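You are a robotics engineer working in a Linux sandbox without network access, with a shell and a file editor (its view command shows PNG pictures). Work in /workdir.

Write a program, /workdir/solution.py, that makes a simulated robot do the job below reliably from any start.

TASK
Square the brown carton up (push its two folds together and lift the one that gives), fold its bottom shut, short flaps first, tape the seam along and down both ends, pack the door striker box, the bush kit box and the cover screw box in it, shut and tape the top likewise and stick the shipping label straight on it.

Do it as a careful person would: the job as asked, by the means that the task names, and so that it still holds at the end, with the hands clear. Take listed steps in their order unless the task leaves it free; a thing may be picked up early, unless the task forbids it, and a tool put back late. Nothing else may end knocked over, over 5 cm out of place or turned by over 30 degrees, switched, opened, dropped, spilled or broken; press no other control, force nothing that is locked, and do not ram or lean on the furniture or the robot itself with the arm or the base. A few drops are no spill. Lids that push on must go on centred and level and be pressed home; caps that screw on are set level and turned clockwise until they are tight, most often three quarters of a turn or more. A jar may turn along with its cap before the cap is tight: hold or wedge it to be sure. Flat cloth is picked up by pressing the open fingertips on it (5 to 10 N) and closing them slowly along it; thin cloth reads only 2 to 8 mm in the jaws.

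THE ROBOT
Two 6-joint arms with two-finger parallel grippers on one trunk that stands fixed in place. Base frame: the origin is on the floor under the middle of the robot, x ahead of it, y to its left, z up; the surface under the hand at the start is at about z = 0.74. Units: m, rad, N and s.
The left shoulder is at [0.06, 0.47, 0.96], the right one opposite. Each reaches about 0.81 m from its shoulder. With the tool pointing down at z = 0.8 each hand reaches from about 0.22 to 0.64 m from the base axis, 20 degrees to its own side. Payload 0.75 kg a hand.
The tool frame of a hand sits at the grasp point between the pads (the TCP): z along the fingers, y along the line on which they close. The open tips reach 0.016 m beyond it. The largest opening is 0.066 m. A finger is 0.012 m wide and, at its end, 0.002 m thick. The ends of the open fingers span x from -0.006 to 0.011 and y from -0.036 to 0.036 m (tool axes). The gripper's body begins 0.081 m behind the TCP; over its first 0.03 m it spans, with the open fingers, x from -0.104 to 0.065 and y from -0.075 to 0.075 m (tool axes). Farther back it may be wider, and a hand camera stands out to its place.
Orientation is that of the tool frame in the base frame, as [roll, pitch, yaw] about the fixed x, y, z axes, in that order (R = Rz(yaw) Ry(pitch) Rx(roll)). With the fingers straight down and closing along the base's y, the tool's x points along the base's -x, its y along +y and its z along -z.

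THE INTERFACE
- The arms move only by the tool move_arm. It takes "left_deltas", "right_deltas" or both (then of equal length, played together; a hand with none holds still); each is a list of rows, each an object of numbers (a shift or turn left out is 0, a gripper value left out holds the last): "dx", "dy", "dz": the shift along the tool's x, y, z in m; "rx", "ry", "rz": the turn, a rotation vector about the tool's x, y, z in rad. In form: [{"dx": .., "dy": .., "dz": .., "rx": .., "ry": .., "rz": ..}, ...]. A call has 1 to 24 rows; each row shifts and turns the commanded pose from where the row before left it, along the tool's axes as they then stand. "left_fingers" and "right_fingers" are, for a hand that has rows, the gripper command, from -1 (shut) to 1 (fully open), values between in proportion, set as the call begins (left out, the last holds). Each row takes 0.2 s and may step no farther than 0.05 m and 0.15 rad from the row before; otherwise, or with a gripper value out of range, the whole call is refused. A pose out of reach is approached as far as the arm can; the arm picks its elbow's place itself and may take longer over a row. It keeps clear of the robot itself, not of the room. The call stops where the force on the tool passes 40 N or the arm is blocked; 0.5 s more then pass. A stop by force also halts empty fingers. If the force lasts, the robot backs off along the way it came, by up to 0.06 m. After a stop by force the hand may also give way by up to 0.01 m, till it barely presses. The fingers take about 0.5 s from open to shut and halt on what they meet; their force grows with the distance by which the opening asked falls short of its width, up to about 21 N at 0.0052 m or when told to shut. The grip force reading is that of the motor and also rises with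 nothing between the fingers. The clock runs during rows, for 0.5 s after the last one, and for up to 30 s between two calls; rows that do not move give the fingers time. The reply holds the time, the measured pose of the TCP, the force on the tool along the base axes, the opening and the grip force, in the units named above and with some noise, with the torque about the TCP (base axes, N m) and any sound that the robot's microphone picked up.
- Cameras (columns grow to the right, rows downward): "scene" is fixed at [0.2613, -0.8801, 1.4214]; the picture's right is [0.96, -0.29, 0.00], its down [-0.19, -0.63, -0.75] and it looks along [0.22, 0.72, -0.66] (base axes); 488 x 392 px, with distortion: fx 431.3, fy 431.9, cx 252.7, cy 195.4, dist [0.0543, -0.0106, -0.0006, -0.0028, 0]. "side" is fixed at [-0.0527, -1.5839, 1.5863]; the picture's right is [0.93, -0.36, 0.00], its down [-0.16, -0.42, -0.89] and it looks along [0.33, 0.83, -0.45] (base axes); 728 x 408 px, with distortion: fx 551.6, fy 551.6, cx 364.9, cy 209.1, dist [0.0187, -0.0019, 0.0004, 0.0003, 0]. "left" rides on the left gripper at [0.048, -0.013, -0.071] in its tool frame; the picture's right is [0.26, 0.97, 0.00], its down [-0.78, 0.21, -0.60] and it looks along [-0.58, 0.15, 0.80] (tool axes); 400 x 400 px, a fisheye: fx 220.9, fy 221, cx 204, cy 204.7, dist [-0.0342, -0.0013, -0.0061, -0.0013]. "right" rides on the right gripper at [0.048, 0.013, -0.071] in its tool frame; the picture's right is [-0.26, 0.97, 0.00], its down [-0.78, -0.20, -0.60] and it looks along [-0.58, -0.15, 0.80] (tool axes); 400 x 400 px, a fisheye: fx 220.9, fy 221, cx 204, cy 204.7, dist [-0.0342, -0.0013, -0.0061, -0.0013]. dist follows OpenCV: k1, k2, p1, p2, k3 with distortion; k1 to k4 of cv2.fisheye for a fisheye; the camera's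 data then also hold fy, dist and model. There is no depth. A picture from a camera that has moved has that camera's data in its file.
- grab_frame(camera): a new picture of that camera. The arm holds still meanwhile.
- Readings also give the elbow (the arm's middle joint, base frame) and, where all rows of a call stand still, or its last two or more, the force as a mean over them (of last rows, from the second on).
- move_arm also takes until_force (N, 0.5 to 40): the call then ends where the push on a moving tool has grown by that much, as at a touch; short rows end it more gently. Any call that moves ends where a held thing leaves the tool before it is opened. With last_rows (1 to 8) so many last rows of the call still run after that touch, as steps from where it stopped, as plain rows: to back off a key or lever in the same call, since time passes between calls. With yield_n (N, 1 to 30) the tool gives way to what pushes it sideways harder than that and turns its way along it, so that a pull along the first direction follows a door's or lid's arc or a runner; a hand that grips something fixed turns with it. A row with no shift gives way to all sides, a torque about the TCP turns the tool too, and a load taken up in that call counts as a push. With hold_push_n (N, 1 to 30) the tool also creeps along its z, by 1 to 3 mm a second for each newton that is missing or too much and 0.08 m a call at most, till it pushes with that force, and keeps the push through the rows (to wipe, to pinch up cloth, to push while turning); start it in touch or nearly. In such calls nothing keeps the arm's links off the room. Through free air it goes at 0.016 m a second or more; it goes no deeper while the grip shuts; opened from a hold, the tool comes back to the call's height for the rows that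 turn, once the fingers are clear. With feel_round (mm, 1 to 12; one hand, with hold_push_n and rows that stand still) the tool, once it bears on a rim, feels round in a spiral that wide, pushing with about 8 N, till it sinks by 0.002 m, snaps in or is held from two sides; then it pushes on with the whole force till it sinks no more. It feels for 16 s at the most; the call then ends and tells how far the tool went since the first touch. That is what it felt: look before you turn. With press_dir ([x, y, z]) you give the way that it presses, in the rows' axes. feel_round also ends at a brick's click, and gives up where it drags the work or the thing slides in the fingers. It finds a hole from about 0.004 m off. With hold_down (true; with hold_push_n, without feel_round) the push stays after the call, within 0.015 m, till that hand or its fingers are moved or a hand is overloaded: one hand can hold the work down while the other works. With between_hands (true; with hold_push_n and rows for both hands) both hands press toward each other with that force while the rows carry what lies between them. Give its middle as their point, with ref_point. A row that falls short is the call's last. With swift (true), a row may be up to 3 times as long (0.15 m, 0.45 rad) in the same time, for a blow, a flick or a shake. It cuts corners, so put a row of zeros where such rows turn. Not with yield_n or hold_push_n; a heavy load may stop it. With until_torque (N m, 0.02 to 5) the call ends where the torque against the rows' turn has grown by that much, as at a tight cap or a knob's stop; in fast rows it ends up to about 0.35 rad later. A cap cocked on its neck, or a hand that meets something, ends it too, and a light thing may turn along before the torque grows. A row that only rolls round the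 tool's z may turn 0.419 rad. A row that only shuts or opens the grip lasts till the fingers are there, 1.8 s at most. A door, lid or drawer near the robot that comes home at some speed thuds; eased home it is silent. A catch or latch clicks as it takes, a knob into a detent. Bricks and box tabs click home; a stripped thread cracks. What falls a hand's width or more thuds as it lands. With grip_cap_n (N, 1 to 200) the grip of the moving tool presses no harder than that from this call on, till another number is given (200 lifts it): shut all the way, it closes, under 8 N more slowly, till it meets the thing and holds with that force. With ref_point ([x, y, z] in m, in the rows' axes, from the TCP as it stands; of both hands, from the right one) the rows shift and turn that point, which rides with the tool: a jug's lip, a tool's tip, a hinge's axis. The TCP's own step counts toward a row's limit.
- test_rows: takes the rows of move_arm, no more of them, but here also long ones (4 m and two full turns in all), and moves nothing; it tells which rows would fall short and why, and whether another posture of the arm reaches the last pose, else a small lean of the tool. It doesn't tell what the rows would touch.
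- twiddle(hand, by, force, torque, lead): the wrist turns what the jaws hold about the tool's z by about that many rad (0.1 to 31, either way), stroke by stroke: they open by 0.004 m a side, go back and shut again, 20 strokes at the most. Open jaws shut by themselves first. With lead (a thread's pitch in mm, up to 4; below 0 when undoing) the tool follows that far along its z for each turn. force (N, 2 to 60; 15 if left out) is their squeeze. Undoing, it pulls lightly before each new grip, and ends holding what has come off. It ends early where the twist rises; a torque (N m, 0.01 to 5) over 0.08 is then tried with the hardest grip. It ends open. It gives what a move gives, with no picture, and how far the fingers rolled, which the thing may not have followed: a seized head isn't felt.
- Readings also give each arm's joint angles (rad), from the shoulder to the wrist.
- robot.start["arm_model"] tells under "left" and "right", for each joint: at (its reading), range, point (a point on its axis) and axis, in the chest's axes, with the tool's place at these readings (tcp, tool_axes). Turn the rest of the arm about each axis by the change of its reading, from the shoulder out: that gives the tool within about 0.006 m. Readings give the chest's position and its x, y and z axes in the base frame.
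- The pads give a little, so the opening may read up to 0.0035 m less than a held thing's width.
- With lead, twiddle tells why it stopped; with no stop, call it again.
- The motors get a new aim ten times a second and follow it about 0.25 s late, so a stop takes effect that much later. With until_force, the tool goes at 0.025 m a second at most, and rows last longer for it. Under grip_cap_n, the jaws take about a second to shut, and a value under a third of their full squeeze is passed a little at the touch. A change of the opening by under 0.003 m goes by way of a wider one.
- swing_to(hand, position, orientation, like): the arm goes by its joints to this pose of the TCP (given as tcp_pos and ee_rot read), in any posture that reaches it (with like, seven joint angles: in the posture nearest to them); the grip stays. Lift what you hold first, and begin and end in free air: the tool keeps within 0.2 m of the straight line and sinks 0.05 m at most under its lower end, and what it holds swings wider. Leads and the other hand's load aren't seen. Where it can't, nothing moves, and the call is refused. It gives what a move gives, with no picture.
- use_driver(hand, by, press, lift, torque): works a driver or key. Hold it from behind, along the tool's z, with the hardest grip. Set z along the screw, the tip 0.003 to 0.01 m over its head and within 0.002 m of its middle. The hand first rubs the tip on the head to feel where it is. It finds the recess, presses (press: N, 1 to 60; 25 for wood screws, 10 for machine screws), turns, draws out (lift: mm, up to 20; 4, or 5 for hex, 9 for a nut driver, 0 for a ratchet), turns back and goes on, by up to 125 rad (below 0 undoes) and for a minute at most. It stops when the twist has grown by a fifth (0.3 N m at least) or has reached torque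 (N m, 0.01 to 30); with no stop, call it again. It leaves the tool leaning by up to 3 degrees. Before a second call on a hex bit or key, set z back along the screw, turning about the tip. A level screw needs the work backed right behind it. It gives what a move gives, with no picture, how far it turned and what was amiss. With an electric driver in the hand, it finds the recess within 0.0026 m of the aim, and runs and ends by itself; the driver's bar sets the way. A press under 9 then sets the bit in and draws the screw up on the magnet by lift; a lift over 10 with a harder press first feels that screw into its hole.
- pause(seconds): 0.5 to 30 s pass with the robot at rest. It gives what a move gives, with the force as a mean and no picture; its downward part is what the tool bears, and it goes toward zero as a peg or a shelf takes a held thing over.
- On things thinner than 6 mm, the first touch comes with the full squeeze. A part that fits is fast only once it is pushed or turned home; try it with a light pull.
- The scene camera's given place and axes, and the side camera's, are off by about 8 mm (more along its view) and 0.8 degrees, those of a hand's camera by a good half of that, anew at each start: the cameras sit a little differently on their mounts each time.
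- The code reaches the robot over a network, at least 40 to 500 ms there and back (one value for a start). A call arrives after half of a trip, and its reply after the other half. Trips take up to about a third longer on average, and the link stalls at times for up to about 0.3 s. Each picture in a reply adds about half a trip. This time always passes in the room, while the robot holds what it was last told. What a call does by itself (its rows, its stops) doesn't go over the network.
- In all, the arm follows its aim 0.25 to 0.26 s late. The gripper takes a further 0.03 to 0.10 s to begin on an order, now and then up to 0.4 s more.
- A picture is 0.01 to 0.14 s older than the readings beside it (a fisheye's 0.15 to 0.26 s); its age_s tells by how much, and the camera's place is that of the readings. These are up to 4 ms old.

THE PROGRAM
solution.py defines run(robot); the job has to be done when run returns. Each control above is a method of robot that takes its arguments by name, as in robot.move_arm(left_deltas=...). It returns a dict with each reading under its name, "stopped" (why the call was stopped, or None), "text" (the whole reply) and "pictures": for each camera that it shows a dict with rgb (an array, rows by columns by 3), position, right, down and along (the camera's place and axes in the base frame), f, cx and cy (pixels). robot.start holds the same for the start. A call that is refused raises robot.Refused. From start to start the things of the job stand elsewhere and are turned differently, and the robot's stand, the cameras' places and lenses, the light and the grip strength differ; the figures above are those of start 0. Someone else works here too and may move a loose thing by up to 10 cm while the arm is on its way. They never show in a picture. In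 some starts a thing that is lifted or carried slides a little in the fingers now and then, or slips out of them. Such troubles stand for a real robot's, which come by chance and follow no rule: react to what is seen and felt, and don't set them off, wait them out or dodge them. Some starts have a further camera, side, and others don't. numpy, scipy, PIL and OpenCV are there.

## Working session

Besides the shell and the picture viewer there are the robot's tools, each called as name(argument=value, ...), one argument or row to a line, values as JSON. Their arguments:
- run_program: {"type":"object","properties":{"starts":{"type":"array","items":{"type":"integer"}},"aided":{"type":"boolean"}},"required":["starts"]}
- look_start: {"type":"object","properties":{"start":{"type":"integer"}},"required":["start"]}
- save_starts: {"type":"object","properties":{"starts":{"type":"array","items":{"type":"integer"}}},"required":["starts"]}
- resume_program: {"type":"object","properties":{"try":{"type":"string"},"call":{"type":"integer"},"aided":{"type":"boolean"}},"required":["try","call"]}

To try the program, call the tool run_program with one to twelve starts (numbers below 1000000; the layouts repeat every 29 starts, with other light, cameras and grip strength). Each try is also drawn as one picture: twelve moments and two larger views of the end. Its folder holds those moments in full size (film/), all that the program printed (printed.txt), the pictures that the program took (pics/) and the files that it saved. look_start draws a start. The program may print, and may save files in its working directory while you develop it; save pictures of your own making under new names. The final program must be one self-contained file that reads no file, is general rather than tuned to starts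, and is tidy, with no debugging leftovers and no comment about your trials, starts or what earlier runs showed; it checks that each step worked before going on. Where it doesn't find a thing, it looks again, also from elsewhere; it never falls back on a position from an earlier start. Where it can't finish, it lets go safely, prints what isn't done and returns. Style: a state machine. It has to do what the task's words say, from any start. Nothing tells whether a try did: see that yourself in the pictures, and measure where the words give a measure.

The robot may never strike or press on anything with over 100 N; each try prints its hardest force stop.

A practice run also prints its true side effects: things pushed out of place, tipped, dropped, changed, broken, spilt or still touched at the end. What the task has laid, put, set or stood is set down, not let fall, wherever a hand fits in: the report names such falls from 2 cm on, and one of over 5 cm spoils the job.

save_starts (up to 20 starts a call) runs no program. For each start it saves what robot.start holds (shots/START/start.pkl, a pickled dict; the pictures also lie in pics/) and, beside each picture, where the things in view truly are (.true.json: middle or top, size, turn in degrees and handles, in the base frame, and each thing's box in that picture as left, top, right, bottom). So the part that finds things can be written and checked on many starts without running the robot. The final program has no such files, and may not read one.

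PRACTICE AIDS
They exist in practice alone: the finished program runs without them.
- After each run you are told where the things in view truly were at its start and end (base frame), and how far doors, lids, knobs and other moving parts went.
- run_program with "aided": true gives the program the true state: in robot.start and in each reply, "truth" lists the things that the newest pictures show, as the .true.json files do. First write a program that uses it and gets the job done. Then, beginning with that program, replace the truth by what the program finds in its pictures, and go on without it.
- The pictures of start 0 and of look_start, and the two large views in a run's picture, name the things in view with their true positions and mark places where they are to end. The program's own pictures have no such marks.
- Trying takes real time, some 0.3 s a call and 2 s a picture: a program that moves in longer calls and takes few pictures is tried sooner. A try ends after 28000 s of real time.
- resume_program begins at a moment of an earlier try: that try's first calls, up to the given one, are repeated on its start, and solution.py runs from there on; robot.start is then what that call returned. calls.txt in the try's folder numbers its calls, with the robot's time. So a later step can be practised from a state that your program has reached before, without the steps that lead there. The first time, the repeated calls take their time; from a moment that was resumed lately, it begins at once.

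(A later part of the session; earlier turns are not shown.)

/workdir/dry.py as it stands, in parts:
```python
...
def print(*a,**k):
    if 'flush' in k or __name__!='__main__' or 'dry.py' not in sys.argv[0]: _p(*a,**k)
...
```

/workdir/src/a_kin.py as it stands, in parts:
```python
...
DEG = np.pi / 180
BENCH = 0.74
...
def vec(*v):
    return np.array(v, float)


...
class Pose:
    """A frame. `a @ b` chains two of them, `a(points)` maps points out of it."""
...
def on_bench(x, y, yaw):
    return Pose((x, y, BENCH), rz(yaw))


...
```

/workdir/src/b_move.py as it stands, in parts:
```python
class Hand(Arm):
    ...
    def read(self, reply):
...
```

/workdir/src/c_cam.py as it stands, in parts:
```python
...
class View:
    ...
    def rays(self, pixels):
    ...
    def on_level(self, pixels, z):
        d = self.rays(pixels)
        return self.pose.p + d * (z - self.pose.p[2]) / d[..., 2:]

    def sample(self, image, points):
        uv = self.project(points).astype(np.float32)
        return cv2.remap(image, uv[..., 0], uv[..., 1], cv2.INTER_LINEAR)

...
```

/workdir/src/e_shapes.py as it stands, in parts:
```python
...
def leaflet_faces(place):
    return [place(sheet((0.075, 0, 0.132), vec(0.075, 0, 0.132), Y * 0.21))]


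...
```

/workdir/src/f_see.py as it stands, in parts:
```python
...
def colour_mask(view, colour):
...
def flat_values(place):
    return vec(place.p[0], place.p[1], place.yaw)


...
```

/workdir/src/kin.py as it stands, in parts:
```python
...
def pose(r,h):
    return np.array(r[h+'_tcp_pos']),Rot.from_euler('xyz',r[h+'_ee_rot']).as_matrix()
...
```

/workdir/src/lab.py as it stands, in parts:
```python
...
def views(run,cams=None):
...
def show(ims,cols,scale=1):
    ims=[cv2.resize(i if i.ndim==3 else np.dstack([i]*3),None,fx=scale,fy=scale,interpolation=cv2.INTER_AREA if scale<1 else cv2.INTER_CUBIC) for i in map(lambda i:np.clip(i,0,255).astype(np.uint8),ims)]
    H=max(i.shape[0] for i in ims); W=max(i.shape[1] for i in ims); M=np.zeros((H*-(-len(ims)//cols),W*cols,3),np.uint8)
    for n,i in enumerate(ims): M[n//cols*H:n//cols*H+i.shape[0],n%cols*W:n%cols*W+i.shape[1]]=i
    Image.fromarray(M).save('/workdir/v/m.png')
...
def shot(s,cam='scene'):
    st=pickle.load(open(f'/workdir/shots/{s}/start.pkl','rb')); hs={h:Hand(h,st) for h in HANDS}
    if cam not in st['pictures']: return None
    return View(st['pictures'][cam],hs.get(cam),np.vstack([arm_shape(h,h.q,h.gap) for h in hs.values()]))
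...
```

```bash
cd /workdir; cat src/f_see.py
```

```text
# ---------------------------------------------------------------- finding and measuring

TINTS = {'brown': (1, 0, -1), 'red': (1, -1.3, 0.3), 'green': (-0.7, 1, -0.3), 'blue': (-0.7, -0.3, 1),
         'white': (0, 0.3, 0.7)}
SEARCH_MIN, SEARCH_MAX = vec(0.2, -0.85), vec(0.95, 0.5)


def tint(view, colour):
    """A picture that is the brighter the more a pixel has of the colour."""
    return cv2.GaussianBlur(view.rgb.astype(np.float32) @ np.float32(TINTS[colour]), (0, 0), 0.7)


def level_grid(low, high, step, z):
    xs, ys = np.meshgrid(np.arange(low[0], high[0], step), np.arange(low[1], high[1], step))
    return np.dstack([xs, ys, np.full_like(xs, z)])


def colour_mask(view, colour):
    rgb = cv2.GaussianBlur(view.rgb.astype(np.float32), (0, 0), 0.7) + 10
    seen = view.sample(rgb, level_grid((0.27, -0.7), (0.75, 0.4), 0.01, BENCH)).reshape(-1, 3)
    grey = seen[(seen.min(1) > 65) & (seen.max(1) < 1.3 * seen.min(1))]
    r, g, b = np.log(rgb / (np.median(grey, 0) if len(grey) > 50 else 150)).transpose(2, 0, 1)
    masks = {'brown': (r - b > 0.3) & (r - b < 1.0) & (r - g > 0.1) & (r - g < 0.45) & (g - b > 0.12) & (r > -0.6),
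             'red': (r - g > 0.45) & (g - b < 0.4 * (r - g)),
             'orange': (r - b > 1.0) & (r - g > 0.3),
             'green': (g - r > 0.17) & (g - b > 0.1),
             'blue': (b - r > 0.35) & (b - g > 0.14),
             'white': (r > 0.18) & (b > 0)}
    return masks[colour].astype(np.uint8)


def blobs(view, mask, z, least, most):
    """The patches of a mask that lie over the bench and cover a fitting area: (middle, filled patch)."""
    for contour in cv2.findContours(mask, cv2.RETR_EXTERNAL, cv2.CHAIN_APPROX_SIMPLE)[0]:
        hull = cv2.convexHull(contour)[:, 0]
        if len(hull) < 3 or view.rays(hull)[:, 2].max() > -0.1:
            continue
        ground = view.on_level(hull, z)
        middle = (ground.min(0) + ground.max(0)) / 2
        if least < cv2.contourArea(np.float32(ground[:, :2])) < most \
                and (middle[:2] > SEARCH_MIN).all() and (middle[:2] < SEARCH_MAX).all():
            yield middle, cv2.fillConvexPoly(np.zeros_like(mask), hull, 1)


def match(view, mask, faces_at, near, span, yaws, step, rim):
    """Where on the bench, within `span` of `near`, a shape best covers a mask: (score up to 1, place)."""
    level = np.vstack(faces_at(on_bench(0, 0, 0)))[:, 2].mean()
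    lens, shadows = view.pose.p, []
    for yaw in yaws:
        faces = faces_at(on_bench(near[0], near[1], yaw))
        shadows.append([(lens + (f - lens) * (level - lens[2]) / (f[:, 2:] - lens[2]))[:, :2] - near[:2] for f in faces])
    half = int((max(np.abs(np.vstack(s)).max() for s in shadows) + rim) / step) + 1
    low = near[:2] - span
    ground = view.sample(mask.astype(np.float32), level_grid(low - half * step, near[:2] + span + half * step, step, level))
    best = -1.0, None
    for yaw, shadow in zip(yaws, shadows):
        inside = np.zeros((2 * half + 1, 2 * half + 1), np.float32)
        for face in shadow:
            cv2.fillConvexPoly(inside, np.int32((face / step + half) * 16), 1, shift=4)
        around = cv2.dilate(inside, np.ones((2 * int(rim / step) + 1,) * 2)) - inside
        scores = cv2.matchTemplate(ground, inside / inside.sum() - 0.6 * around / around.sum(), cv2.TM_CCORR)
        _, score, _, cell = cv2.minMaxLoc(scores)
        if score > best[0]:
            best = score, on_bench(*(low + vec(*cell) * step), yaw)
    return best


def outline(view, faces):
    """Points on the outline of a shape that the robot does not hide: weights of its corners, and outward normals."""
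    corners, weights, runs = np.vstack(faces), [], []
    canvas = np.zeros((view.rgb.shape[0] * 4, view.rgb.shape[1] * 4), np.uint8)
    spacing, pick, first = norm(np.ptp(corners, axis=0)) / 45, np.eye(len(corners)), 0
    for face in faces:
        border = []
        for k in range(len(face)):
            a, b = first + k, first + (k + 1) % len(face)
            count = int(norm(corners[b] - corners[a]) / spacing) + 1
            shares = (np.arange(count)[:, None] + 0.5) / count
            weights.append(pick[a] * (1 - shares) + pick[b] * shares)
            runs.append(np.tile(corners[b] - corners[a], (count, 1)))
            border += [corners[a], weights[-1] @ corners]
        first += len(face)
        cv2.fillPoly(canvas, [np.int32(np.clip(view.project(np.vstack(border)), -2000, 2000) * 64)], 1, shift=4)
    weights = np.vstack(weights)
    points = weights @ corners
    pixels = view.project(points)
    run = view.project(points + np.vstack(runs) * 0.01) - pixels
    normals = run[:, ::-1] * (1, -1) / (np.linalg.norm(run, axis=1, keepdims=True) + 1e-9)
    behind, ahead = (cv2.remap(canvas, np.float32([(pixels + s * d * normals) * 4 for d in (0.5, 1.5, 3, 5)]), None,
                               cv2.INTER_NEAREST).mean(0) for s in (-1, 1))
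    keep = (np.abs(behind - ahead) == 1) & view.shows(points)
    return weights[keep], (normals * (behind - ahead)[:, None])[keep]


def edges(image, pixels, normals, reach):
    """How far along each normal the picture falls off most steeply, and whether it does so clearly."""
    steps = np.arange(-reach - 1, reach + 1.1, 0.25)
    profiles = cv2.remap(image, np.float32(pixels[:, None] + normals[:, None] * steps[:, None]), None,
                         cv2.INTER_LINEAR, borderMode=cv2.BORDER_REPLICATE)
    fall = profiles[:, :-8] - profiles[:, 8:]
    best = (fall * (1 - 0.3 * (steps[4:-4] / reach) ** 2)).argmax(1)
    return steps[best + 4], fall[np.arange(len(best)), best] > 6


class Fit:
    """Lays the outline of `build(values)` on the edges in some views. `spread` is how far the guess may be off;
    `shares` tells for each view how much of the outline was met, `doubt` how well each value is known."""

    def __init__(self, views, colour, build, guess, spread, reaches=(24, 12, 6, 3, 3)):
        guess, spread = np.array(guess, float), np.array(spread, float)
        images = [tint(view, colour) for view in views]
        x = np.zeros(len(guess))
        for reach in reaches:
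            faces, found = build(guess + x * spread), []
            for view, image in zip(views, images):
                weights, normals = outline(view, faces)
                pixels = view.project(weights @ np.vstack(faces))
                off, clear = edges(image, pixels, normals, reach) if len(pixels) else (pixels[:, 0], np.zeros(0, bool))
                found.append((weights[clear], normals[clear], ((pixels * normals).sum(1) + off)[clear], len(clear)))

            def misses(x):
                corners = np.vstack(build(guess + x * spread))
                return [(view.project(w @ corners) * n).sum(1) - at for view, (w, n, at, _) in zip(views, found)]

            miss = np.concatenate(misses(x))
            slope = np.stack([np.concatenate(misses(x + d)) - miss for d in np.eye(len(x)) * 1e-3], 1) * 1e3
            weight = np.concatenate([np.full(len(f[2]), 1 if view.hand else 0.2) for view, f in zip(views, found)])
            step = np.zeros(len(x))
            for scale in np.geomspace(reach, max(reach / 8, 0.6), 15):
                trust = slope.T * weight / (1 + ((miss + slope @ step) / scale) ** 2) ** 2 / (3 * scale) ** 2
                knowledge = trust @ slope + np.eye(len(x))
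                step = -np.linalg.solve(knowledge, trust @ miss + x)
            x = x + step
        middle = np.vstack(faces).mean(0)
        slack = [0.8 + (0.0008 if view.hand else 0.003) * view.f[0] / norm(middle - view.pose.p) for view in views]
        met = np.array([(np.abs(m) < s).sum() for m, s in zip(misses(x), slack)])
        self.counts = np.array([f[3] for f in found])
        self.values, self.doubt = guess + x * spread, np.sqrt(np.diag(np.linalg.inv(knowledge))) * spread
        self.shares, self.share = met / np.maximum(self.counts, 1), met.sum() / max(self.counts.sum(), 20)


def flat_values(place):
    return vec(place.p[0], place.p[1], place.yaw)


def fit_place(views, colour, faces_at, place):
    lift = Z * (place.p[2] - BENCH)
    fit = Fit(views, colour, lambda v: faces_at(on_bench(*v[:3]) + lift + Z * v[3]), [*flat_values(place), 0], (0.03, 0.03, 0.3, 0.0006))
    return fit, on_bench(*fit.values[:3]) + lift


def turns(first, last, step):
    return np.arange(first, last, step) * DEG


def best_of(matches, least):
    score, place = max(matches, key=lambda m: m[0], default=(0, None))
    return place if score > least else None


def spot_flat(view):
    middle, span = (SEARCH_MIN + SEARCH_MAX) / 2, (SEARCH_MAX - SEARCH_MIN) / 2
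    return best_of([match(view, colour_mask(view, 'brown'), flat_faces, middle, span, turns(0, 180, 3), 0.005, 0.02)], 0.5)


def right_way_round(views, place):
    """The flat carton fits its outline both ways round; the dark slots between its upper flaps tell which it is."""
    def slots(place):
        darkness = 0.0
        for view in views:
            for v in (-0.11, -0.095, -0.08, -0.065, 0.065, 0.08, 0.095, 0.11):
                line = place(np.linspace((0.028, v, 0.011), (0.052, v, 0.011), 25))
                if view.shows(line).all():
                    red = view.sample(view.rgb, line[None])[0, :, 0]
                    darkness += 1 - red.min() / (np.median(red) + 1)
        return darkness

    turned = place @ Pose(X * 2 * HALF_WIDE, rz(np.pi))
    return turned if slots(turned) > 1.3 * slots(place) + 0.3 else place


def fit_flat(views, place):
    for _ in range(2):
        fit, place = fit_place(views, 'brown', flat_faces, right_way_round(views, place))
    return fit, place


def spot_box(view, colour, size, avoid):
    top, found = size[0] * size[1], []
    mask = cv2.morphologyEx(colour_mask(view, colour), cv2.MORPH_CLOSE, np.ones((5, 5)))
    for middle, patch in blobs(view, mask, BENCH + size[2] / 2, 0.15 * top, 4.5 * top):
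        if all(block.distance(np.r_[middle, 0.025][None]) > 0 for block in avoid):
            found.append(match(view, patch, lambda p: cuboid(p, size), middle, 0.04, turns(0, 180, 7.5), 0.002, 0.01))
    return best_of(found, 0.2)


def red_spots(view, least):
    return [middle for middle, _ in blobs(view, colour_mask(view, 'red'), BENCH + 0.05, least, 0.02)]


def spot_gun(view):
    return best_of([match(view, colour_mask(view, 'red'), lying_gun_faces, middle, 0.1, turns(0, 360, 5), 0.003, 0.012)
                    for middle in red_spots(view, 0.002)], 0.35)


def fallen_gun(view):
    """The gun's place and rest, however it lies, or None."""
    mask, found = colour_mask(view, 'red') | colour_mask(view, 'orange'), []
    for middle, rest in product(red_spots(view, 0.001), GUN_RESTS):
        def faces(place):
            return roll_and_handle(place @ rest, view.pose.p)

        score, place = match(view, mask, faces, middle, 0.12, turns(0, 360, 5), 0.003, 0.012)
        if score > 0.4:
            fit, place = fit_place([view], 'brown', faces, place)
            print('   fallen', GUN_RESTS.index(rest), round(score, 2), fit.shares.round(2), (flat_values(place) * (1e3, 1e3, 1 / DEG)).round())  # DEV
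            found.append((fit.share * min(score / 0.5, 1), (place, rest)))
    return best_of(found, 0.6)


def spot_label(view):
    """The label's place has its x toward the feeder, whose dark top shows round it."""
    white = cv2.morphologyEx(colour_mask(view, 'white'), cv2.MORPH_CLOSE, np.ones((5, 5)))
    light, found = view.rgb.max(2), []
    border = np.array([(x, y, FEEDER[2]) for x in (-0.01, 0.02, 0.05, 0.07) for y in (-0.048, 0.048)] + [(0.068, 0, FEEDER[2])])
    for middle, patch in blobs(view, white, BENCH + FEEDER[2], 0.003, 0.012):
        score, place = match(view, patch, label_faces, middle, 0.03, turns(-88, 90, 4), 0.002, 0.008)
        found.append((score - view.sample(light, place(border)[None]).mean() / light[patch > 0].mean(), place))
    return best_of(found, 0.15)


def spot_leaflet(view):
    white = cv2.morphologyEx(colour_mask(view, 'white'), cv2.MORPH_OPEN, np.ones((3, 3)))
    found = []
    for near, patch in blobs(view, white, BENCH + 0.13, 0.04, 0.5):
        for span in (0.25, 0.05):
            score, place = match(view, patch, leaflet_faces, near, span, turns(-60, 61, 4), 0.006, 0.03)
            near = place.p
        found.append((score, place))
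    return best_of(found, 0.3)


def tape_contrast(views, top):
    """For spots along the seam and down both ends, how much their colour differs from the card on either side."""
    spots = [(vec(0, y, 0), Z) for y in np.linspace(-0.1, 0.1, 21)]
    spots += [(vec(0, s * (HALF_LONG + CARD), z), s * Y) for s in (-1, 1) for z in (-0.013, -0.024, -0.035)]
    across, found = np.outer((-0.04, -0.033, -0.014, -0.008, 0.008, 0.014, 0.033, 0.04), X), []
    logs = [np.log(cv2.GaussianBlur(view.rgb.astype(np.float32), (0, 0), 1) + 5) for view in views]
    for spot, normal in spots:
        points, contrasts = top(spot + across), []
        for view, log in zip(views, logs):
            if view.shows(points).all() and unit(view.pose.p - top(spot)) @ top.R @ normal > 0.3:
                colours = view.sample(log, points[None])[0]
                hues = colours[:, ::2] - colours[:, 1:2]
                contrasts.append(min(norm(hues[2:6].mean(0) - side.mean(0)) for side in (hues[:2], hues[6:])))
        found.append(max(contrasts, default=np.nan))
    return np.array(found)


def gun_in_hand(view, grip):
    """The gun's frame in the hand that took the view, or None if it is not there."""
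    def slipped(v):
        return grip.inv @ put(grip.p, grip.p + v[:3], rot(v[3:]))

    view.cover, hand = view.cover[:0], view.hand.true_pose(view.q)
    fit = Fit([view], 'red', lambda v: gun_faces(hand @ slipped(v)), np.zeros(6), [0.004] * 3 + [0.1] * 3, (40, 24, 12, 6, 3, 3))
    print('   in hand', round(fit.share, 2), (fit.values * ([1e3] * 3 + [1 / DEG] * 3)).round(1))  # DEV
    return slipped(fit.values) if fit.share > 0.45 else None


ARM_SPREAD = vec(10, 10, 10, 40, 40, 40, 6, 6, 4, 8, 8, 4, 4, 4, 8, 8) * 1e-3


def calibrate(views, place, reaches):
    """Fits the errors of the arms that took the views, and the place of the flat carton that they show."""
    hands = list(dict.fromkeys(view.hand for view in views))

    def build(values):
        for hand, errors in zip(hands, values[3:].reshape(-1, 16)):
            hand.set_errors(errors)
        for view in views:
            view.place()
        return flat_faces(on_bench(*values[:3]))

    fit = Fit(views, 'brown', build, np.r_[flat_values(place), np.zeros(16 * len(hands))],
              np.r_[0.02, 0.02, 0.03, np.tile(ARM_SPREAD, len(hands))], reaches)
    return fit, on_bench(*fit.values[:3])


def mounting(view, place):
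    """Where a fixed camera truly is, from the flat carton at a known place."""
    given = view.pose

    def build(values):
        view.pose = Pose(given.p + values[:3], rot(values[3:]) @ given.R)
        return flat_faces(place)

    fit = Fit([view], 'brown', build, np.zeros(6), [0.01] * 3 + [0.015] * 3, (20, 8, 3, 3))
    return view.pose if fit.share > 0.5 else given


def most_telling(arm, postures, count):
    """The postures whose pictures pin down an arm's errors best."""
    probes = [Arm(arm.side) for _ in ARM_SPREAD]
    for probe, errors in zip(probes, np.diag(ARM_SPREAD)):
        probe.set_errors(errors)
    plain, gains = Arm(arm.side), []
    for q in postures:
        moves = [(plain.true_pose(q) @ plain.lens).inv @ probe.true_pose(q) @ probe.lens for probe in probes]
        slope = np.array([np.r_[move.p / 0.001, rotvec(move.R) / 0.003] for move in moves])
        gains.append(slope @ slope.T)
    gains, known, chosen = np.array(gains), np.eye(16), []
    for _ in range(count):
        best = np.linalg.slogdet(known + gains)[1].argmax()
        known = known + gains[best]
        gains[best] = 0
        chosen.append(postures[best])
    return chosen
```

```bash
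cd /workdir; cat src/lab.py; cat src/e_shapes.py; ls runs 2>/dev/null | tail -3; ls; ls $(ls -d */096_start79 2>/dev/null)
```

```text
# offline helper: everything in one namespace
import pickle,glob,json,sys,os,types
from PIL import Image
for _f in sorted(glob.glob('/workdir/src/[a-z]_*.py')): exec(compile(open(_f).read(),_f,'exec'))
np.set_printoptions(linewidth=200,suppress=True)
_m=types.ModuleType('devpose'); _m.Pose=Pose; sys.modules['devpose']=_m
def views(run,cams=None):
    out=[]
    for l in pickle.load(open(sorted(glob.glob('/workdir/runs/'+(run.replace('_','_start') if '_' in run and 'start' not in run else run+'*')))[0]+'/log.pkl','rb')):
        if l['kind']!='pic' or (cams and l['cam'] not in cams): continue
        hs={}
        for k in HANDS:
            if 'q' in l: h=Arm(k); h.set_errors(l['errors'][k]); h.q=l['q'][k]; h.gap=l['gap'][k]
            else: h=Hand(k,l['r'])
            hs[k]=h
        v=View(l['pic'],hs.get(l['cam']),np.vstack([arm_shape(h,h.q,h.gap) for h in hs.values()])); v.hands=hs; v.truth={t['name']:t for t in l.get('truth') or []}; v.cam=l['cam']; v.n=l.get('n'); v.pose=Pose(*l['mount']) if 'mount' in l else v.pose; v.log=l; out.append(v)
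    return out
def show(ims,cols,scale=1):
    ims=[cv2.resize(i if i.ndim==3 else np.dstack([i]*3),None,fx=scale,fy=scale,interpolation=cv2.INTER_AREA if scale<1 else cv2.INTER_CUBIC) for i in map(lambda i:np.clip(i,0,255).astype(np.uint8),ims)]
    H=max(i.shape[0] for i in ims); W=max(i.shape[1] for i in ims); M=np.zeros((H*-(-len(ims)//cols),W*cols,3),np.uint8)
    for n,i in enumerate(ims): M[n//cols*H:n//cols*H+i.shape[0],n%cols*W:n%cols*W+i.shape[1]]=i
    Image.fromarray(M).save('/workdir/v/m.png')
tip=vec(0,0,0.016); G=0.066
def gunR(h,n,phi):
    gz=-vec(np.cos(h*DEG),np.sin(h*DEG),0); t=-np.cross(gz,n)
    return axes(gz,x=np.cos(phi*DEG)*n+np.sin(phi*DEG)*t)
GH=Pose((-0.052,-0.017,-0.005),aim(0,56,0))
GUNS=np.vstack([rod((-0.14,-0.017,0),(-0.04,-0.017,0),0.019,5),[(0.031+0.026*np.cos(a),0.008+0.026*np.sin(a),0,0.031) for a in np.arange(8)*np.pi/4],[(0.1,-0.03,0,0.03),(0.135,-0.043,0.012,0.018),(0.135,-0.043,-0.012,0.018)]])
GC=Pose((-0.056,-0.017,-0.009),aim(180,90,0))
def wd(a,p): return norm(p.p-p.R[:,2]*HAND-a.shoulder)
def flap(out,hinge,a,r,off=0.002):
    a=a*DEG; return hinge+r*(Z*np.cos(a)-out*np.sin(a))+off*(out*np.cos(a)+Z*np.sin(a))
def trace(arm,poses,point=tip):
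    q,c=arm.entry(poses,point=point)
    if q is None: return None
    Q=[q]; lean=0
    for a,b in zip(poses,poses[1:]):
        n=int(max(a.apart(b)[0]/0.02,a.apart(b)[1]/0.1))+1
        for k in range(n):
            p=a.toward(b,(k+1)/n); q=arm.follow(p,q,point)
            if q is None: return None
            lean=max(lean,arm.true_pose(q).apart(p)[1])
        Q.append(q)
    return np.array(Q),lean/DEG
import time
TR=pickle.load(open('/workdir/truth.pkl','rb'))
def shot(s,cam='scene'):
    st=pickle.load(open(f'/workdir/shots/{s}/start.pkl','rb')); hs={h:Hand(h,st) for h in HANDS}
    if cam not in st['pictures']: return None
    return View(st['pictures'][cam],hs.get(cam),np.vstack([arm_shape(h,h.q,h.gap) for h in hs.values()]))
def draw(v,faces,im=None,col=(0,255,0),k=1):
    if im is None: im=cv2.resize(v.rgb,None,fx=k,fy=k,interpolation=cv2.INTER_CUBIC)
    w,n=outline(v,faces)
    for a in v.project(w@np.vstack(faces)): x,y=np.round((a+0.5)*k-0.5).astype(int); im[y,x]=col
    return im
def perr(p,t,period=np.pi,off=0):
    if p is None: return 'NONE'
    return '%d,%d,%d'%(*((p.p[:2]-t['centre'][:2])*1e3).round(),round(wrap(p.yaw-(t['yaw']+off)*DEG,period)/DEG))


# ---------------------------------------------------------------- what the things look like

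HALF_LONG, HALF_WIDE, CARD, FLAP = 0.11, 0.075, 0.0034, 0.075
LONG_HINGE, SHORT_HINGE = 0.051, 0.0475
FLAT = 2 * DEG
UPRIGHT, BOTTOM_UP = LONG_HINGE + CARD / 2, LONG_HINGE + FLAP       # how high the carton's middle stands
FLAT_CARTON, CARTON, GUN = 'flat carton', 'carton', 'tape gun'
BOXES = {'door striker box': ('blue', vec(0.11, 0.052, 0.042)), 'bush kit box': ('red', vec(0.07, 0.048, 0.036)),
         'cover screw box': ('green', vec(0.06, 0.04, 0.03))}
LABEL, LABEL_END, FEEDER, FEEDER_SET = vec(0.1, 0.064, 0), vec(-0.037, 0, 0), vec(0.118, 0.12, 0.075), 0.033
HUB, ROLLER, GUN_HEIGHT = vec(0.036, 0.009, 0), vec(0.141, -0.051, 0.001), 0.029
GUN_RESTS = [Pose(Z * z, ry(pitch * DEG) @ rx(roll * DEG)) for z, pitch, roll in        # how the gun can lie on the bench
             ((GUN_HEIGHT, 0, 0), (0.027, -3.8, 180), (0.049, -20.6, -90), (0.077, 25, -90), (0.046, -6.8, 90))]
HUB_UP, HUB_DOWN = GUN_RESTS[:2]
GUN_BALLS = np.vstack([rod((-0.14, -0.018, 0), (-0.04, -0.018, 0), 0.018, 5), rod((0.036, 0.03, 0), (0.13, -0.04, 0), 0.029, 5)])


def sheet(middle, a, b):
    return np.asarray(middle, float) + np.array([a + b, b - a, -a - b, a - b])


def disc(middle, radius):
    return np.array([middle + rz(a) @ X * radius for a in np.arange(24) * 15 * DEG])


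def cuboid(frame, size):
    """The faces of a box; its frame lies in the middle of its underside."""
    half = np.diag(size) / 2
    return [frame(sheet(half[2] + s * half[i], half[i - 1], half[i - 2])) for i in range(3) for s in (1, -1)]


def carton_faces(frame, opening, upper=(0, 0, 0, 0), lower=(0, 0, 0, 0)):
    """Both sides of each panel. The frame is in the middle, y along the long walls and z through the flaps;
    these are listed in the order +x, +y, -x, -y."""
    along, across = Y * HALF_LONG, vec(np.sin(opening), np.cos(opening), 0) * HALF_WIDE
    faces = []
    for i, (middle, half) in enumerate([(across, along), (along, -across), (-across, -along), (-along, across)]):
        run, hinge = unit(half), SHORT_HINGE if i % 2 else LONG_HINGE
        out = vec(run[1], -run[0], 0)
        faces += [sheet(middle + out * t, half, Z * hinge) for t in (0, CARD)]
        for up, a in ((Z, upper[i]), (-Z, lower[i])):
            reach, side = (up * np.cos(a) - out * np.sin(a)) * FLAP / 2, (out * np.cos(a) + up * np.sin(a)) * CARD / 2
            centre = middle + out * CARD / 2 + up * hinge + reach
            faces += [sheet(centre + s * side, half - run * 0.003, reach) for s in (1, -1)]
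    return list(frame(np.array(faces)))


def lying_frame(place, opening):
    """The frame of a carton that lies on its front wall, whose middle is at `place`."""
    middle = vec(np.cos(opening), 0, np.sin(opening)) * HALF_WIDE + Z * CARD
    return place @ Pose(middle, axes(Y, x=Z))


def flat_faces(place, opening=FLAT):
    return carton_faces(lying_frame(place, opening), opening)


def label_faces(place):
    return [place(sheet(Z * FEEDER[2], X * LABEL[0] / 2, Y * LABEL[1] / 2))]


def drooping_label_faces(label, droop):
    xs = np.linspace(-0.5, 0.5, 5) * LABEL[0]
    edge = np.c_[xs, np.full(5, LABEL[1] / 2), -droop * (xs / LABEL[0] + 0.5) ** 2]
    return [label(np.array([a, b, b * (1, -1, 1), a * (1, -1, 1)])) for a, b in zip(edge, edge[1:])]


def leaflet_faces(place):
    return [place(sheet((0.075, 0, 0.132), vec(0.075, 0, 0.132), Y * 0.21))]


def gun_faces(gun):
    """The red parts of the tape gun: its hub and its handle."""
    return [gun(disc(HUB + Z * 0.025, 0.037))] + cuboid(gun @ Pose((-0.0885, -0.018, -0.015)), (0.125, 0.02, 0.03))


def roll_and_handle(gun, eye):
    """What an eye sees of them; from one side, a grey plate hides most of the roll."""
    edge = 0.024 if unit(gun.inv(eye))[2] < -0.6 else -1
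    upper, lower = (rim[rim[:, 1] > edge - 0.002] for rim in (disc(HUB + Z * z, 0.053) for z in (0.024, -0.024)))
    band = np.stack([upper, lower, np.roll(lower, 1, 0), np.roll(upper, 1, 0)], 1)
    return [gun(face) for face in (upper, lower, *band)] + gun_faces(gun)[1:]


def lying_gun_faces(place):
    return gun_faces(place + Z * GUN_HEIGHT)


def bulk(name, place, height=0.18):
    """The room that a thing takes up."""
    parts = {FLAT_CARTON: [(HALF_WIDE, 0, (0.37, 0.252, 0.012))], CARTON: [(0, 0, (0.157, 0.227, height))],
             GUN: [(-0.09, -0.018, (0.125, 0.024, 0.046)), (0.028, 0.009, (0.12, 0.1, 0.058)), (0.11, -0.035, (0.09, 0.06, 0.058))],
             'label': [(FEEDER_SET, 0, FEEDER), (-0.035, 0, (0.03, LABEL[1], FEEDER[2]))],
             'leaflet': [(0.095 + 0.018 * k, 0, (0.19 - 0.036 * k, 0.42, 0.067 * (k + 1))) for k in range(4)]}
    return [Block(place @ Pose((x, y, 0)), size) for x, y, size in parts[name]]
096_start82
096_start83
096_start86
cal.pkl
dry.py
dry1.txt
ed.py
exp.py
exp_far.py
exp_flip.py
exp_putback.py
exp_stroke.py
exp_stroke2.py
exp_tape.py
hook.py
last.sh
mk.py
moved.py
old
out.sh
pics
pv.py
resume.pkl
runs
shots
solution.py
src
start0
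sum.sh
tapes.py
tlog.py
truth.pkl
v
calls.txt
ck01.pkl
ck02.pkl
ck03.pkl
ck04.pkl
ck05.pkl
ck06.pkl
ck07.pkl
ck08.pkl
ck09.pkl
ck10.pkl
ck11.pkl
ck12.pkl
ck13.pkl
ck14.pkl
film
film.png
log.pkl
out.txt
pics
printed.txt
solution.py
```

```bash
cd /workdir; export OMP_NUM_THREADS=1 OPENBLAS_NUM_THREADS=1; python3 - <<'E'
exec(open('src/lab.py').read())
ims=[]
for r in ('096_79','096_82'):
    V=views(r,['scene','side'])
    print(r,[(v.cam,v.n) for v in V][:6], list(V[0].truth))
    for v in V[:2]:
        ims+= [v.rgb, colour_mask(v,'white')*255]
        print({k:(np.round(t['centre'],3),t.get('yaw'),t.get('size')) for k,t in v.truth.items() if 'leaf' in k or 'stand' in k or 'instr' in k})
show(ims,4,0.7)
E
```

```text
096_79 [('scene', 4), ('scene', 63), ('side', 64), ('scene', 65), ('side', 66), ('scene', 91)] ['door striker box', 'brown carton inside', 'bush kit box', 'cover screw box', 'shipping label', 'brown carton back top flap', 'brown carton right top flap', 'red tape gun', 'brown carton front top flap']
{}
{}
096_82 [('scene', 4), ('scene', 59), ('side', 60), ('scene', 61), ('side', 62), ('scene', 87)] ['brown carton', 'door striker box', 'brown carton inside', 'bush kit box', 'cover screw box', 'shipping label', 'brown carton back bottom flap', 'brown carton right bottom flap', 'brown carton back wall', 'brown carton right wall']
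{}
{}
```

View /workdir/v/m.png

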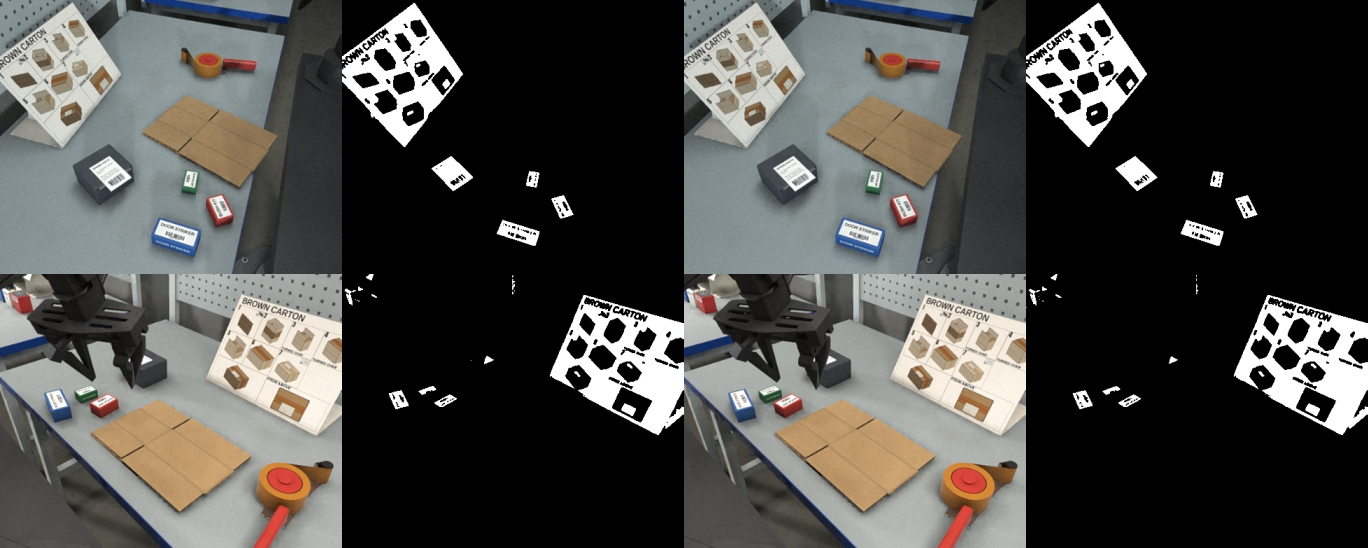

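```bash
cd /workdir; export OMP_NUM_THREADS=1 OPENBLAS_NUM_THREADS=1; python3 - <<'E'
exec(open('src/lab.py').read())
ims=[]
for r in ('096_79','096_82'):
    V=views(r)
    for v in [V[0]]+V[15:29]:
        white = cv2.morphologyEx(colour_mask(v, 'white'), cv2.MORPH_OPEN, np.ones((3, 3)))
        o=[]
        for c in cv2.findContours(white, cv2.RETR_EXTERNAL, cv2.CHAIN_APPROX_SIMPLE)[0]:
            h=cv2.convexHull(c)[:,0]
            if cv2.contourArea(h)<2500: continue
            g=v.on_level(h,BENCH+0.13)
            o.append((round(v.rays(h)[:,2].max(),2), ((g.min(0)+g.max(0))/2)[:2].round(2), round(cv2.contourArea(np.float32(g[:,:2])),2)))
        print(r,v.cam,v.n,v.pose.p.round(2),o)
E
cat src/c_cam.py
```

```text
096_79 scene 4 [0.28 0.59 1.49] [(np.float64(-0.38), array([ 0.97, -0.23]), 0.19)]
096_79 scene 63 [0.28 0.59 1.49] [(np.float64(-0.38), array([ 0.97, -0.23]), 0.19)]
096_79 side 64 [ 0.22 -0.78  1.25] [(np.float64(-0.22), array([1.01, 0.  ]), 0.32)]
096_79 scene 65 [0.27 0.6  1.49] [(np.float64(-0.38), array([ 0.95, -0.23]), 0.19)]
096_79 side 66 [ 0.22 -0.79  1.25] [(np.float64(-0.21), array([1.03, 0.02]), 0.34)]
096_79 left 69 [0.23 0.19 1.07] [(np.float64(-0.07), array([ 1.63, -0.77]), 0.76)]
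096_79 left 72 [0.41 0.16 1.07] [(np.float64(-0.08), array([ 1.5 , -0.71]), 1.35)]
096_79 left 75 [0.17 0.39 1.07] []
096_79 left 78 [0.37 0.34 1.07] [(np.float64(-0.06), array([ 1.58, -0.91]), 1.54)]
096_79 right 81 [ 0.17 -0.39  1.07] [(np.float64(-0.07), array([1.64, 0.3 ]), 1.24)]
096_79 right 84 [ 0.37 -0.34  1.07] [(np.float64(-0.08), array([1.5 , 0.26]), 1.37)]
096_79 right 87 [ 0.19 -0.39  1.07] [(np.float64(-0.08), array([ 1.67, -0.06]), 0.65)]
096_79 right 90 [ 0.35 -0.52  1.07] []
096_79 scene 91 [0.27 0.6  1.49] [(np.float64(-0.38), array([ 0.95, -0.23]), 0.19)]
096_79 side 92 [ 0.22 -0.79  1.25] [(np.float64(-0.21), array([1.03, 0.02]), 0.34)]
096_82 scene 4 [ 0.04 -0.76  1.35] [(np.float64(-0.28), array([ 1.  , -0.19]), 0.29)]
096_82 scene 59 [ 0.04 -0.76  1.35] [(np.float64(-0.28), array([ 1.  , -0.19]), 0.29)]
096_82 side 60 [0.14 0.64 1.15] [(np.float64(-0.09), array([ 1.25, -0.8 ]), 0.76)]
096_82 scene 61 [ 0.03 -0.77  1.35] [(np.float64(-0.29), array([ 1.  , -0.21]), 0.28)]
096_82 side 62 [0.14 0.64 1.14] [(np.float64(-0.1), array([ 1.22, -0.76]), 0.71)]
096_82 left 65 [0.23 0.19 1.07] [(np.float64(-0.06), array([ 1.7 , -1.09]), 1.17)]
096_82 left 68 [0.41 0.15 1.07] [(np.float64(-0.07), array([ 1.46, -1.01]), 1.28)]
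096_82 left 71 [0.17 0.39 1.07] [(np.float64(0.35), array([-0.28,  0.4 ]), 0.12)]
096_82 left 74 [0.37 0.34 1.07] []
096_82 right 77 [ 0.17 -0.39  1.07] [(np.float64(-0.1), array([ 1.29, -0.05]), 0.44)]
096_82 right 80 [ 0.37 -0.34  1.07] []
096_82 right 83 [ 0.19 -0.39  1.07] []
096_82 right 86 [ 0.35 -0.51  1.07] [(np.float64(-0.1), array([ 1.44, -0.36]), 0.27)]
096_82 scene 87 [ 0.03 -0.77  1.35] [(np.float64(-0.29), array([ 1.  , -0.21]), 0.27)]
096_82 side 88 [0.14 0.64 1.14] [(np.float64(-0.21), array([ 0.73, -0.2 ]), 0.03), (np.float64(-0.16), array([ 0.93, -0.26]), 0.13)]


# ---------------------------------------------------------------- cameras

class View:
    """A picture, with its lens and the place it was taken from."""

    def __init__(self, picture, hand=None, robot_shape=np.zeros((0, 4))):
        self.rgb = np.ascontiguousarray(picture['rgb'])
        self.f = vec(picture['f'], picture.get('fy', picture['f']))
        self.c = vec(picture['cx'], picture['cy'])
        self.k = np.array(picture.get('dist', np.zeros(5)), float)
        self.fisheye = picture.get('model') == 'fisheye'
        self.hand, self.q, self.gap = hand, hand and hand.q.copy(), hand and hand.gap
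        self.pose = Pose(picture['position'], axes(picture['along'], x=picture['right']))
        self.place()
        self.cover = balls(self.pose.inv, robot_shape)
        self.cover = self.cover[np.linalg.norm(self.cover[:, :3], axis=1) > self.cover[:, 3] + 0.005]

    def place(self):
        if self.hand:
            self.pose = self.hand.true_pose(self.q) @ self.hand.lens

    def stretch(self, angle):
        t, k = np.minimum(angle, 1.35) ** 2, self.k
        return 1 + t * (k[0] + t * (k[1] + t * (k[2] + t * k[3])))

    def distort(self, xy):
        k, x, y = self.k, xy[..., 0], xy[..., 1]
        r = np.minimum(x * x + y * y, 2)
        g = 1 + r * (k[0] + r * (k[1] + r * k[4]))
        return np.stack([x * g + 2 * k[2] * x * y + k[3] * (r + 2 * x * x),
                         y * g + k[2] * (r + 2 * y * y) + 2 * k[3] * x * y], -1)

    def project(self, points):
        p = self.pose.inv(points)
        if self.fisheye:
            r = np.hypot(p[..., 0], p[..., 1]) + 1e-12
            angle = np.arctan2(r, p[..., 2])
            return p[..., :2] * (angle * self.stretch(angle) / r)[..., None] * self.f + self.c
        return self.distort(p[..., :2] / np.maximum(p[..., 2:], 1e-3)) * self.f + self.c

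    def rays(self, pixels):
        seen = (np.asarray(pixels, float) - self.c) / self.f
        if self.fisheye:
            angle = r = np.linalg.norm(seen, axis=-1, keepdims=True) + 1e-12
            for _ in range(10):
                angle = r / self.stretch(angle)
            d = np.concatenate([seen * np.sin(angle) / r, np.cos(angle)], -1)
        else:
            xy = seen
            for _ in range(6):
                xy = xy + seen - self.distort(xy)
            d = np.concatenate([xy, np.ones_like(xy[..., :1])], -1)
        return d / np.linalg.norm(d, axis=-1, keepdims=True) @ self.pose.R.T

    def on_level(self, pixels, z):
        d = self.rays(pixels)
        return self.pose.p + d * (z - self.pose.p[2]) / d[..., 2:]

    def sample(self, image, points):
        uv = self.project(points).astype(np.float32)
        return cv2.remap(image, uv[..., 0], uv[..., 1], cv2.INTER_LINEAR)

    def shows(self, points):
        """Which of the points are in the picture, with no part of the robot before them."""
        pixels, p = self.project(points), self.pose.inv(points)
        inside = (pixels > 5).all(1) & (pixels < vec(*self.rgb.shape[1::-1]) - 6).all(1)
        depth = np.linalg.norm(p, axis=1, keepdims=True)
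        nearest = np.clip(p / depth @ self.cover[:, :3].T, 0, depth)[..., None] * (p / depth)[:, None]
        free = np.linalg.norm(nearest - self.cover[:, :3], axis=2) > self.cover[:, 3] * 1.1
        return inside & (p[:, 2] > 0.45 * depth[:, 0]) & free.all(1)
```

```bash
cd /workdir; export OMP_NUM_THREADS=1 OPENBLAS_NUM_THREADS=1; cp -r src old/src_096; cat ed.py; python3 - <<'E'
exec(open('src/lab.py').read())
old=spot_leaflet
def spot_leaflet(view):
    """The leaflet stands up, so it is matched in the picture itself: white within its rim, not white around it."""
    white = cv2.morphologyEx(colour_mask(view, 'white'), cv2.MORPH_OPEN, np.ones((3, 3)))
    for contour in cv2.findContours(white, cv2.RETR_EXTERNAL, cv2.CHAIN_APPROX_SIMPLE)[0]:
        cv2.fillConvexPoly(white, cv2.convexHull(contour), 1)
    corners = leaflet_faces(Pose())[0]
    rim = np.linspace(corners, np.roll(corners, 1, 0), 8, endpoint=False).reshape(-1, 3) - corners.mean(0)
    spots = corners.mean(0) + np.vstack([rim * size for size in (0.4, 0.8, 0.95, 1.05, 1.2)])
    weights = np.repeat((1, 1, 1, -1, -1), len(rim)) / (3 * len(rim))
    best = vec(0.75, -0.15, 0)
    for span in (0.4, 0.12, 0.03):
        options = best + np.array(list(product(np.linspace(-span, span, 15), repeat=3))) * (0.6, 1, 2)
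        scores = view.sample(white, np.array([on_bench(*option)(spots) for option in options])) @ weights
        best = options[scores.argmax()]
    return scores.max(), on_bench(*best)
S=sorted(int(s) for s in os.listdir('shots'))
print(len(S))
t=time.time()
def f(p): return None if p is None else (flat_values(p)*(1e3,1e3,1/DEG)).round()
for s in S[:40]:
    o=[]
    for cam in ('scene','side'):
        v=shot(s,cam)
        if v is None: continue
        sc,p=spot_leaflet(v); o.append('%s %.2f %s old %s'%(cam,sc,f(p),f(old(v))))
    print(s,*o)
print(time.time()-t)
for r in ('096_79','096_82'):
    V=views(r)
    for v in V[15:27]:
        sc,p=spot_leaflet(v); print(r,v.cam,'%.2f'%sc,f(p))
E
```

```text
def sub(f,*pairs):
    import glob
    p=glob.glob('/workdir/src/'+f+'_*.py')[0] if len(f)==1 else '/workdir/'+f; s=open(p).read()
    for a,b in zip(pairs[::2],pairs[1::2]):
        if s.count(a)!=1: raise SystemExit(f'{f}: {s.count(a)} matches for {a[:70]!r}')
        s=s.replace(a,b)
    open(p,'w').write(s)
def fn(f,name,text):
    """replace a function/method by name"""
    import glob,re
    p=glob.glob('/workdir/src/'+f+'_*.py')[0]; L=open(p).read().split('\n')
    idx=[i for i,l in enumerate(L) if re.match(r'(    )?def '+name+r'\(',l)]
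    if len(idx)!=1: raise SystemExit(f'{name}: {len(idx)} defs')
    i=idx[0]; ind=len(L[i])-len(L[i].lstrip()); k=i+1
    while k<len(L) and (not L[k].strip() or len(L[k])-len(L[k].lstrip())>ind): k+=1
    while not L[k-1].strip(): k-=1
    new=text.strip('\n').split('\n') if text.strip() else []
    if not new: k+=1 if ind else 2
    open(p,'w').write('\n'.join(L[:i]+new+L[k:]))
29
0 scene 0.85 [ 721. -326.   -4.] old [ 722. -294.   -8.] side 1.00 [ 713. -351.   -5.] old [ 717. -345.   -4.]
1 scene 0.84 [ 740. -294.   -5.] old [ 745. -266.   -8.] side 0.98 [ 726. -313.   -3.] old [ 736. -305.   -4.]
2 scene 0.92 [ 747. -159.   -9.] old [ 754. -158.   -8.] side 1.00 [ 721. -154.   -9.] old None
3 scene 0.84 [ 753. -216.    7.] old [ 750. -204.    4.] side 0.98 [ 747. -171.    9.] old [ 735. -200.    8.]
4 scene 0.99 [ 811. -141.    0.] old [ 809. -132.    0.] side 1.00 [ 808. -101.    1.] old None
5 scene 0.93 [ 803. -229.  -14.] old [ 803. -201.  -16.] side 1.00 [ 787. -173.  -17.] old None
6 scene 0.84 [ 763. -233.   -2.] old [ 764. -235.    0.] side 0.80 [ 793. -259.   12.] old None
7 scene 0.90 [ 797. -171.    6.] old [ 799. -163.    4.] side 1.00 [ 798. -190.    7.] old None
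8 scene 0.89 [ 784. -123.   -7.] old [790. -89. -12.] side 0.99 [ 774. -141.   -6.] old None
9 scene 0.98 [ 766. -141.   16.] old [ 771. -129.   16.] side 0.99 [ 783. -173.   14.] old None
10 scene 0.94 [ 758. -211.   -2.] old [ 753. -212.    0.] side 0.64 [ 787. -247.   -3.] old None
11 scene 0.97 [ 732. -224.   -4.] old [ 735. -219.   -4.] side 0.96 [ 753. -229.   -4.] old None
12 scene 1.00 [ 824. -241.   14.] old None side 0.96 [ 840. -243.   15.] old None
13 scene 0.86 [ 777. -241.   -2.] old [ 774. -223.   -4.] side 0.99 [ 797. -241.   -4.] old [ 291. -162.   60.]
14 scene 1.00 [ 718. -344.   -8.] old [ 722. -338.   -8.] side 0.99 [ 728. -356.   -9.] old None
15 scene 0.97 [ 615. -374.   -4.] old [ 615. -373.   -4.] side 1.00 [ 655. -414.   -3.] old [ 636. -428.   -4.]
16 scene 0.97 [ 813. -203.  -12.] old [ 817. -208.  -12.] side 0.99 [ 830. -176.  -13.] old None
17 scene 0.82 [ 671. -207.   12.] old [ 654. -142.   -4.] side 0.67 [ 669. -220.   26.] old None
18 scene 0.93 [ 721. -106.   -2.] old [ 718. -112.    0.] side 0.95 [ 735. -150.   -2.] old [ 749. -156.   -4.]
19 scene 0.91 [679. -63. -16.] old [667. -50. -12.] side 0.91 [684. -93. -11.] old None
20 scene 0.94 [ 700. -207.   -9.] old [ 702. -215.   -8.] side 1.00 [ 745. -211.   -9.] old None
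21 scene 0.95 [ 795. -190.    1.] old [ 793. -181.    0.] side 0.96 [ 831. -146.   -0.] old None
22 scene 0.94 [ 669. -409.    3.] old [ 674. -411.    4.] side 1.00 [ 661. -453.    5.] old [ 645. -462.    4.]
23 scene 0.84 [ 718. -237.   -1.] old [ 710. -231.   -4.] side 0.92 [ 689. -211.    1.] old [ 660. -181.    4.]
24 scene 0.99 [ 808. -286.   -2.] old None side 0.92 [ 861. -273.    4.] old None
25 scene 1.00 [ 769. -256.  -18.] old [ 775. -250.  -20.] side 0.92 [ 774. -269.  -14.] old None
26 scene 0.90 [ 789. -233.   -1.] old [ 791. -215.   -4.] side 0.99 [ 763. -224.   -2.] old None
27 scene 1.00 [ 721. -343.  -14.] old [ 735. -348.  -16.] side 1.00 [ 737. -326.  -18.] old [ 739. -330.  -16.]
28 scene 0.91 [ 745. -233.   -0.] old [ 745. -218.   -4.] side 0.96 [ 758. -216.   -6.] old None
22.228729963302612
096_79 scene 0.99 [ 843. -150.    0.]
096_79 side 1.00 [ 811. -163.    0.]
096_79 scene 0.99 [ 826. -150.    0.]
096_79 side 1.00 [ 821. -159.    0.]
096_79 left 0.75 [ 863. -317.   31.]
096_79 left 1.00 [ 827. -159.    0.]
096_79 left 0.70 [ 907. -430.   47.]
096_79 left 1.00 [ 835. -159.    1.]
096_79 right 0.83 [837. -54. -20.]
096_79 right 1.00 [ 826. -146.   -1.]
096_79 right 0.72 [ 831. -146.   -2.]
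096_79 right 0.47 [831. -89. -15.]
096_82 scene 0.92 [ 826. -283.   -4.]
096_82 side 0.96 [ 850. -309.   -6.]
096_82 scene 0.92 [ 824. -291.   -4.]
096_82 side 0.98 [ 832. -291.   -4.]
096_82 left 0.85 [ 829. -379.   11.]
096_82 left 1.00 [ 830. -313.   -3.]
096_82 left 0.64 [420. 267. -31.]
096_82 left 0.60 [1070. -333.   46.]
096_82 right 0.66 [ 823. -127.  -56.]
096_82 right 0.00 [ 420. -700.  -63.]
096_82 right 0.00 [ 420. -700.  -63.]
096_82 right 0.47 [ 819. -300.   -2.]
```

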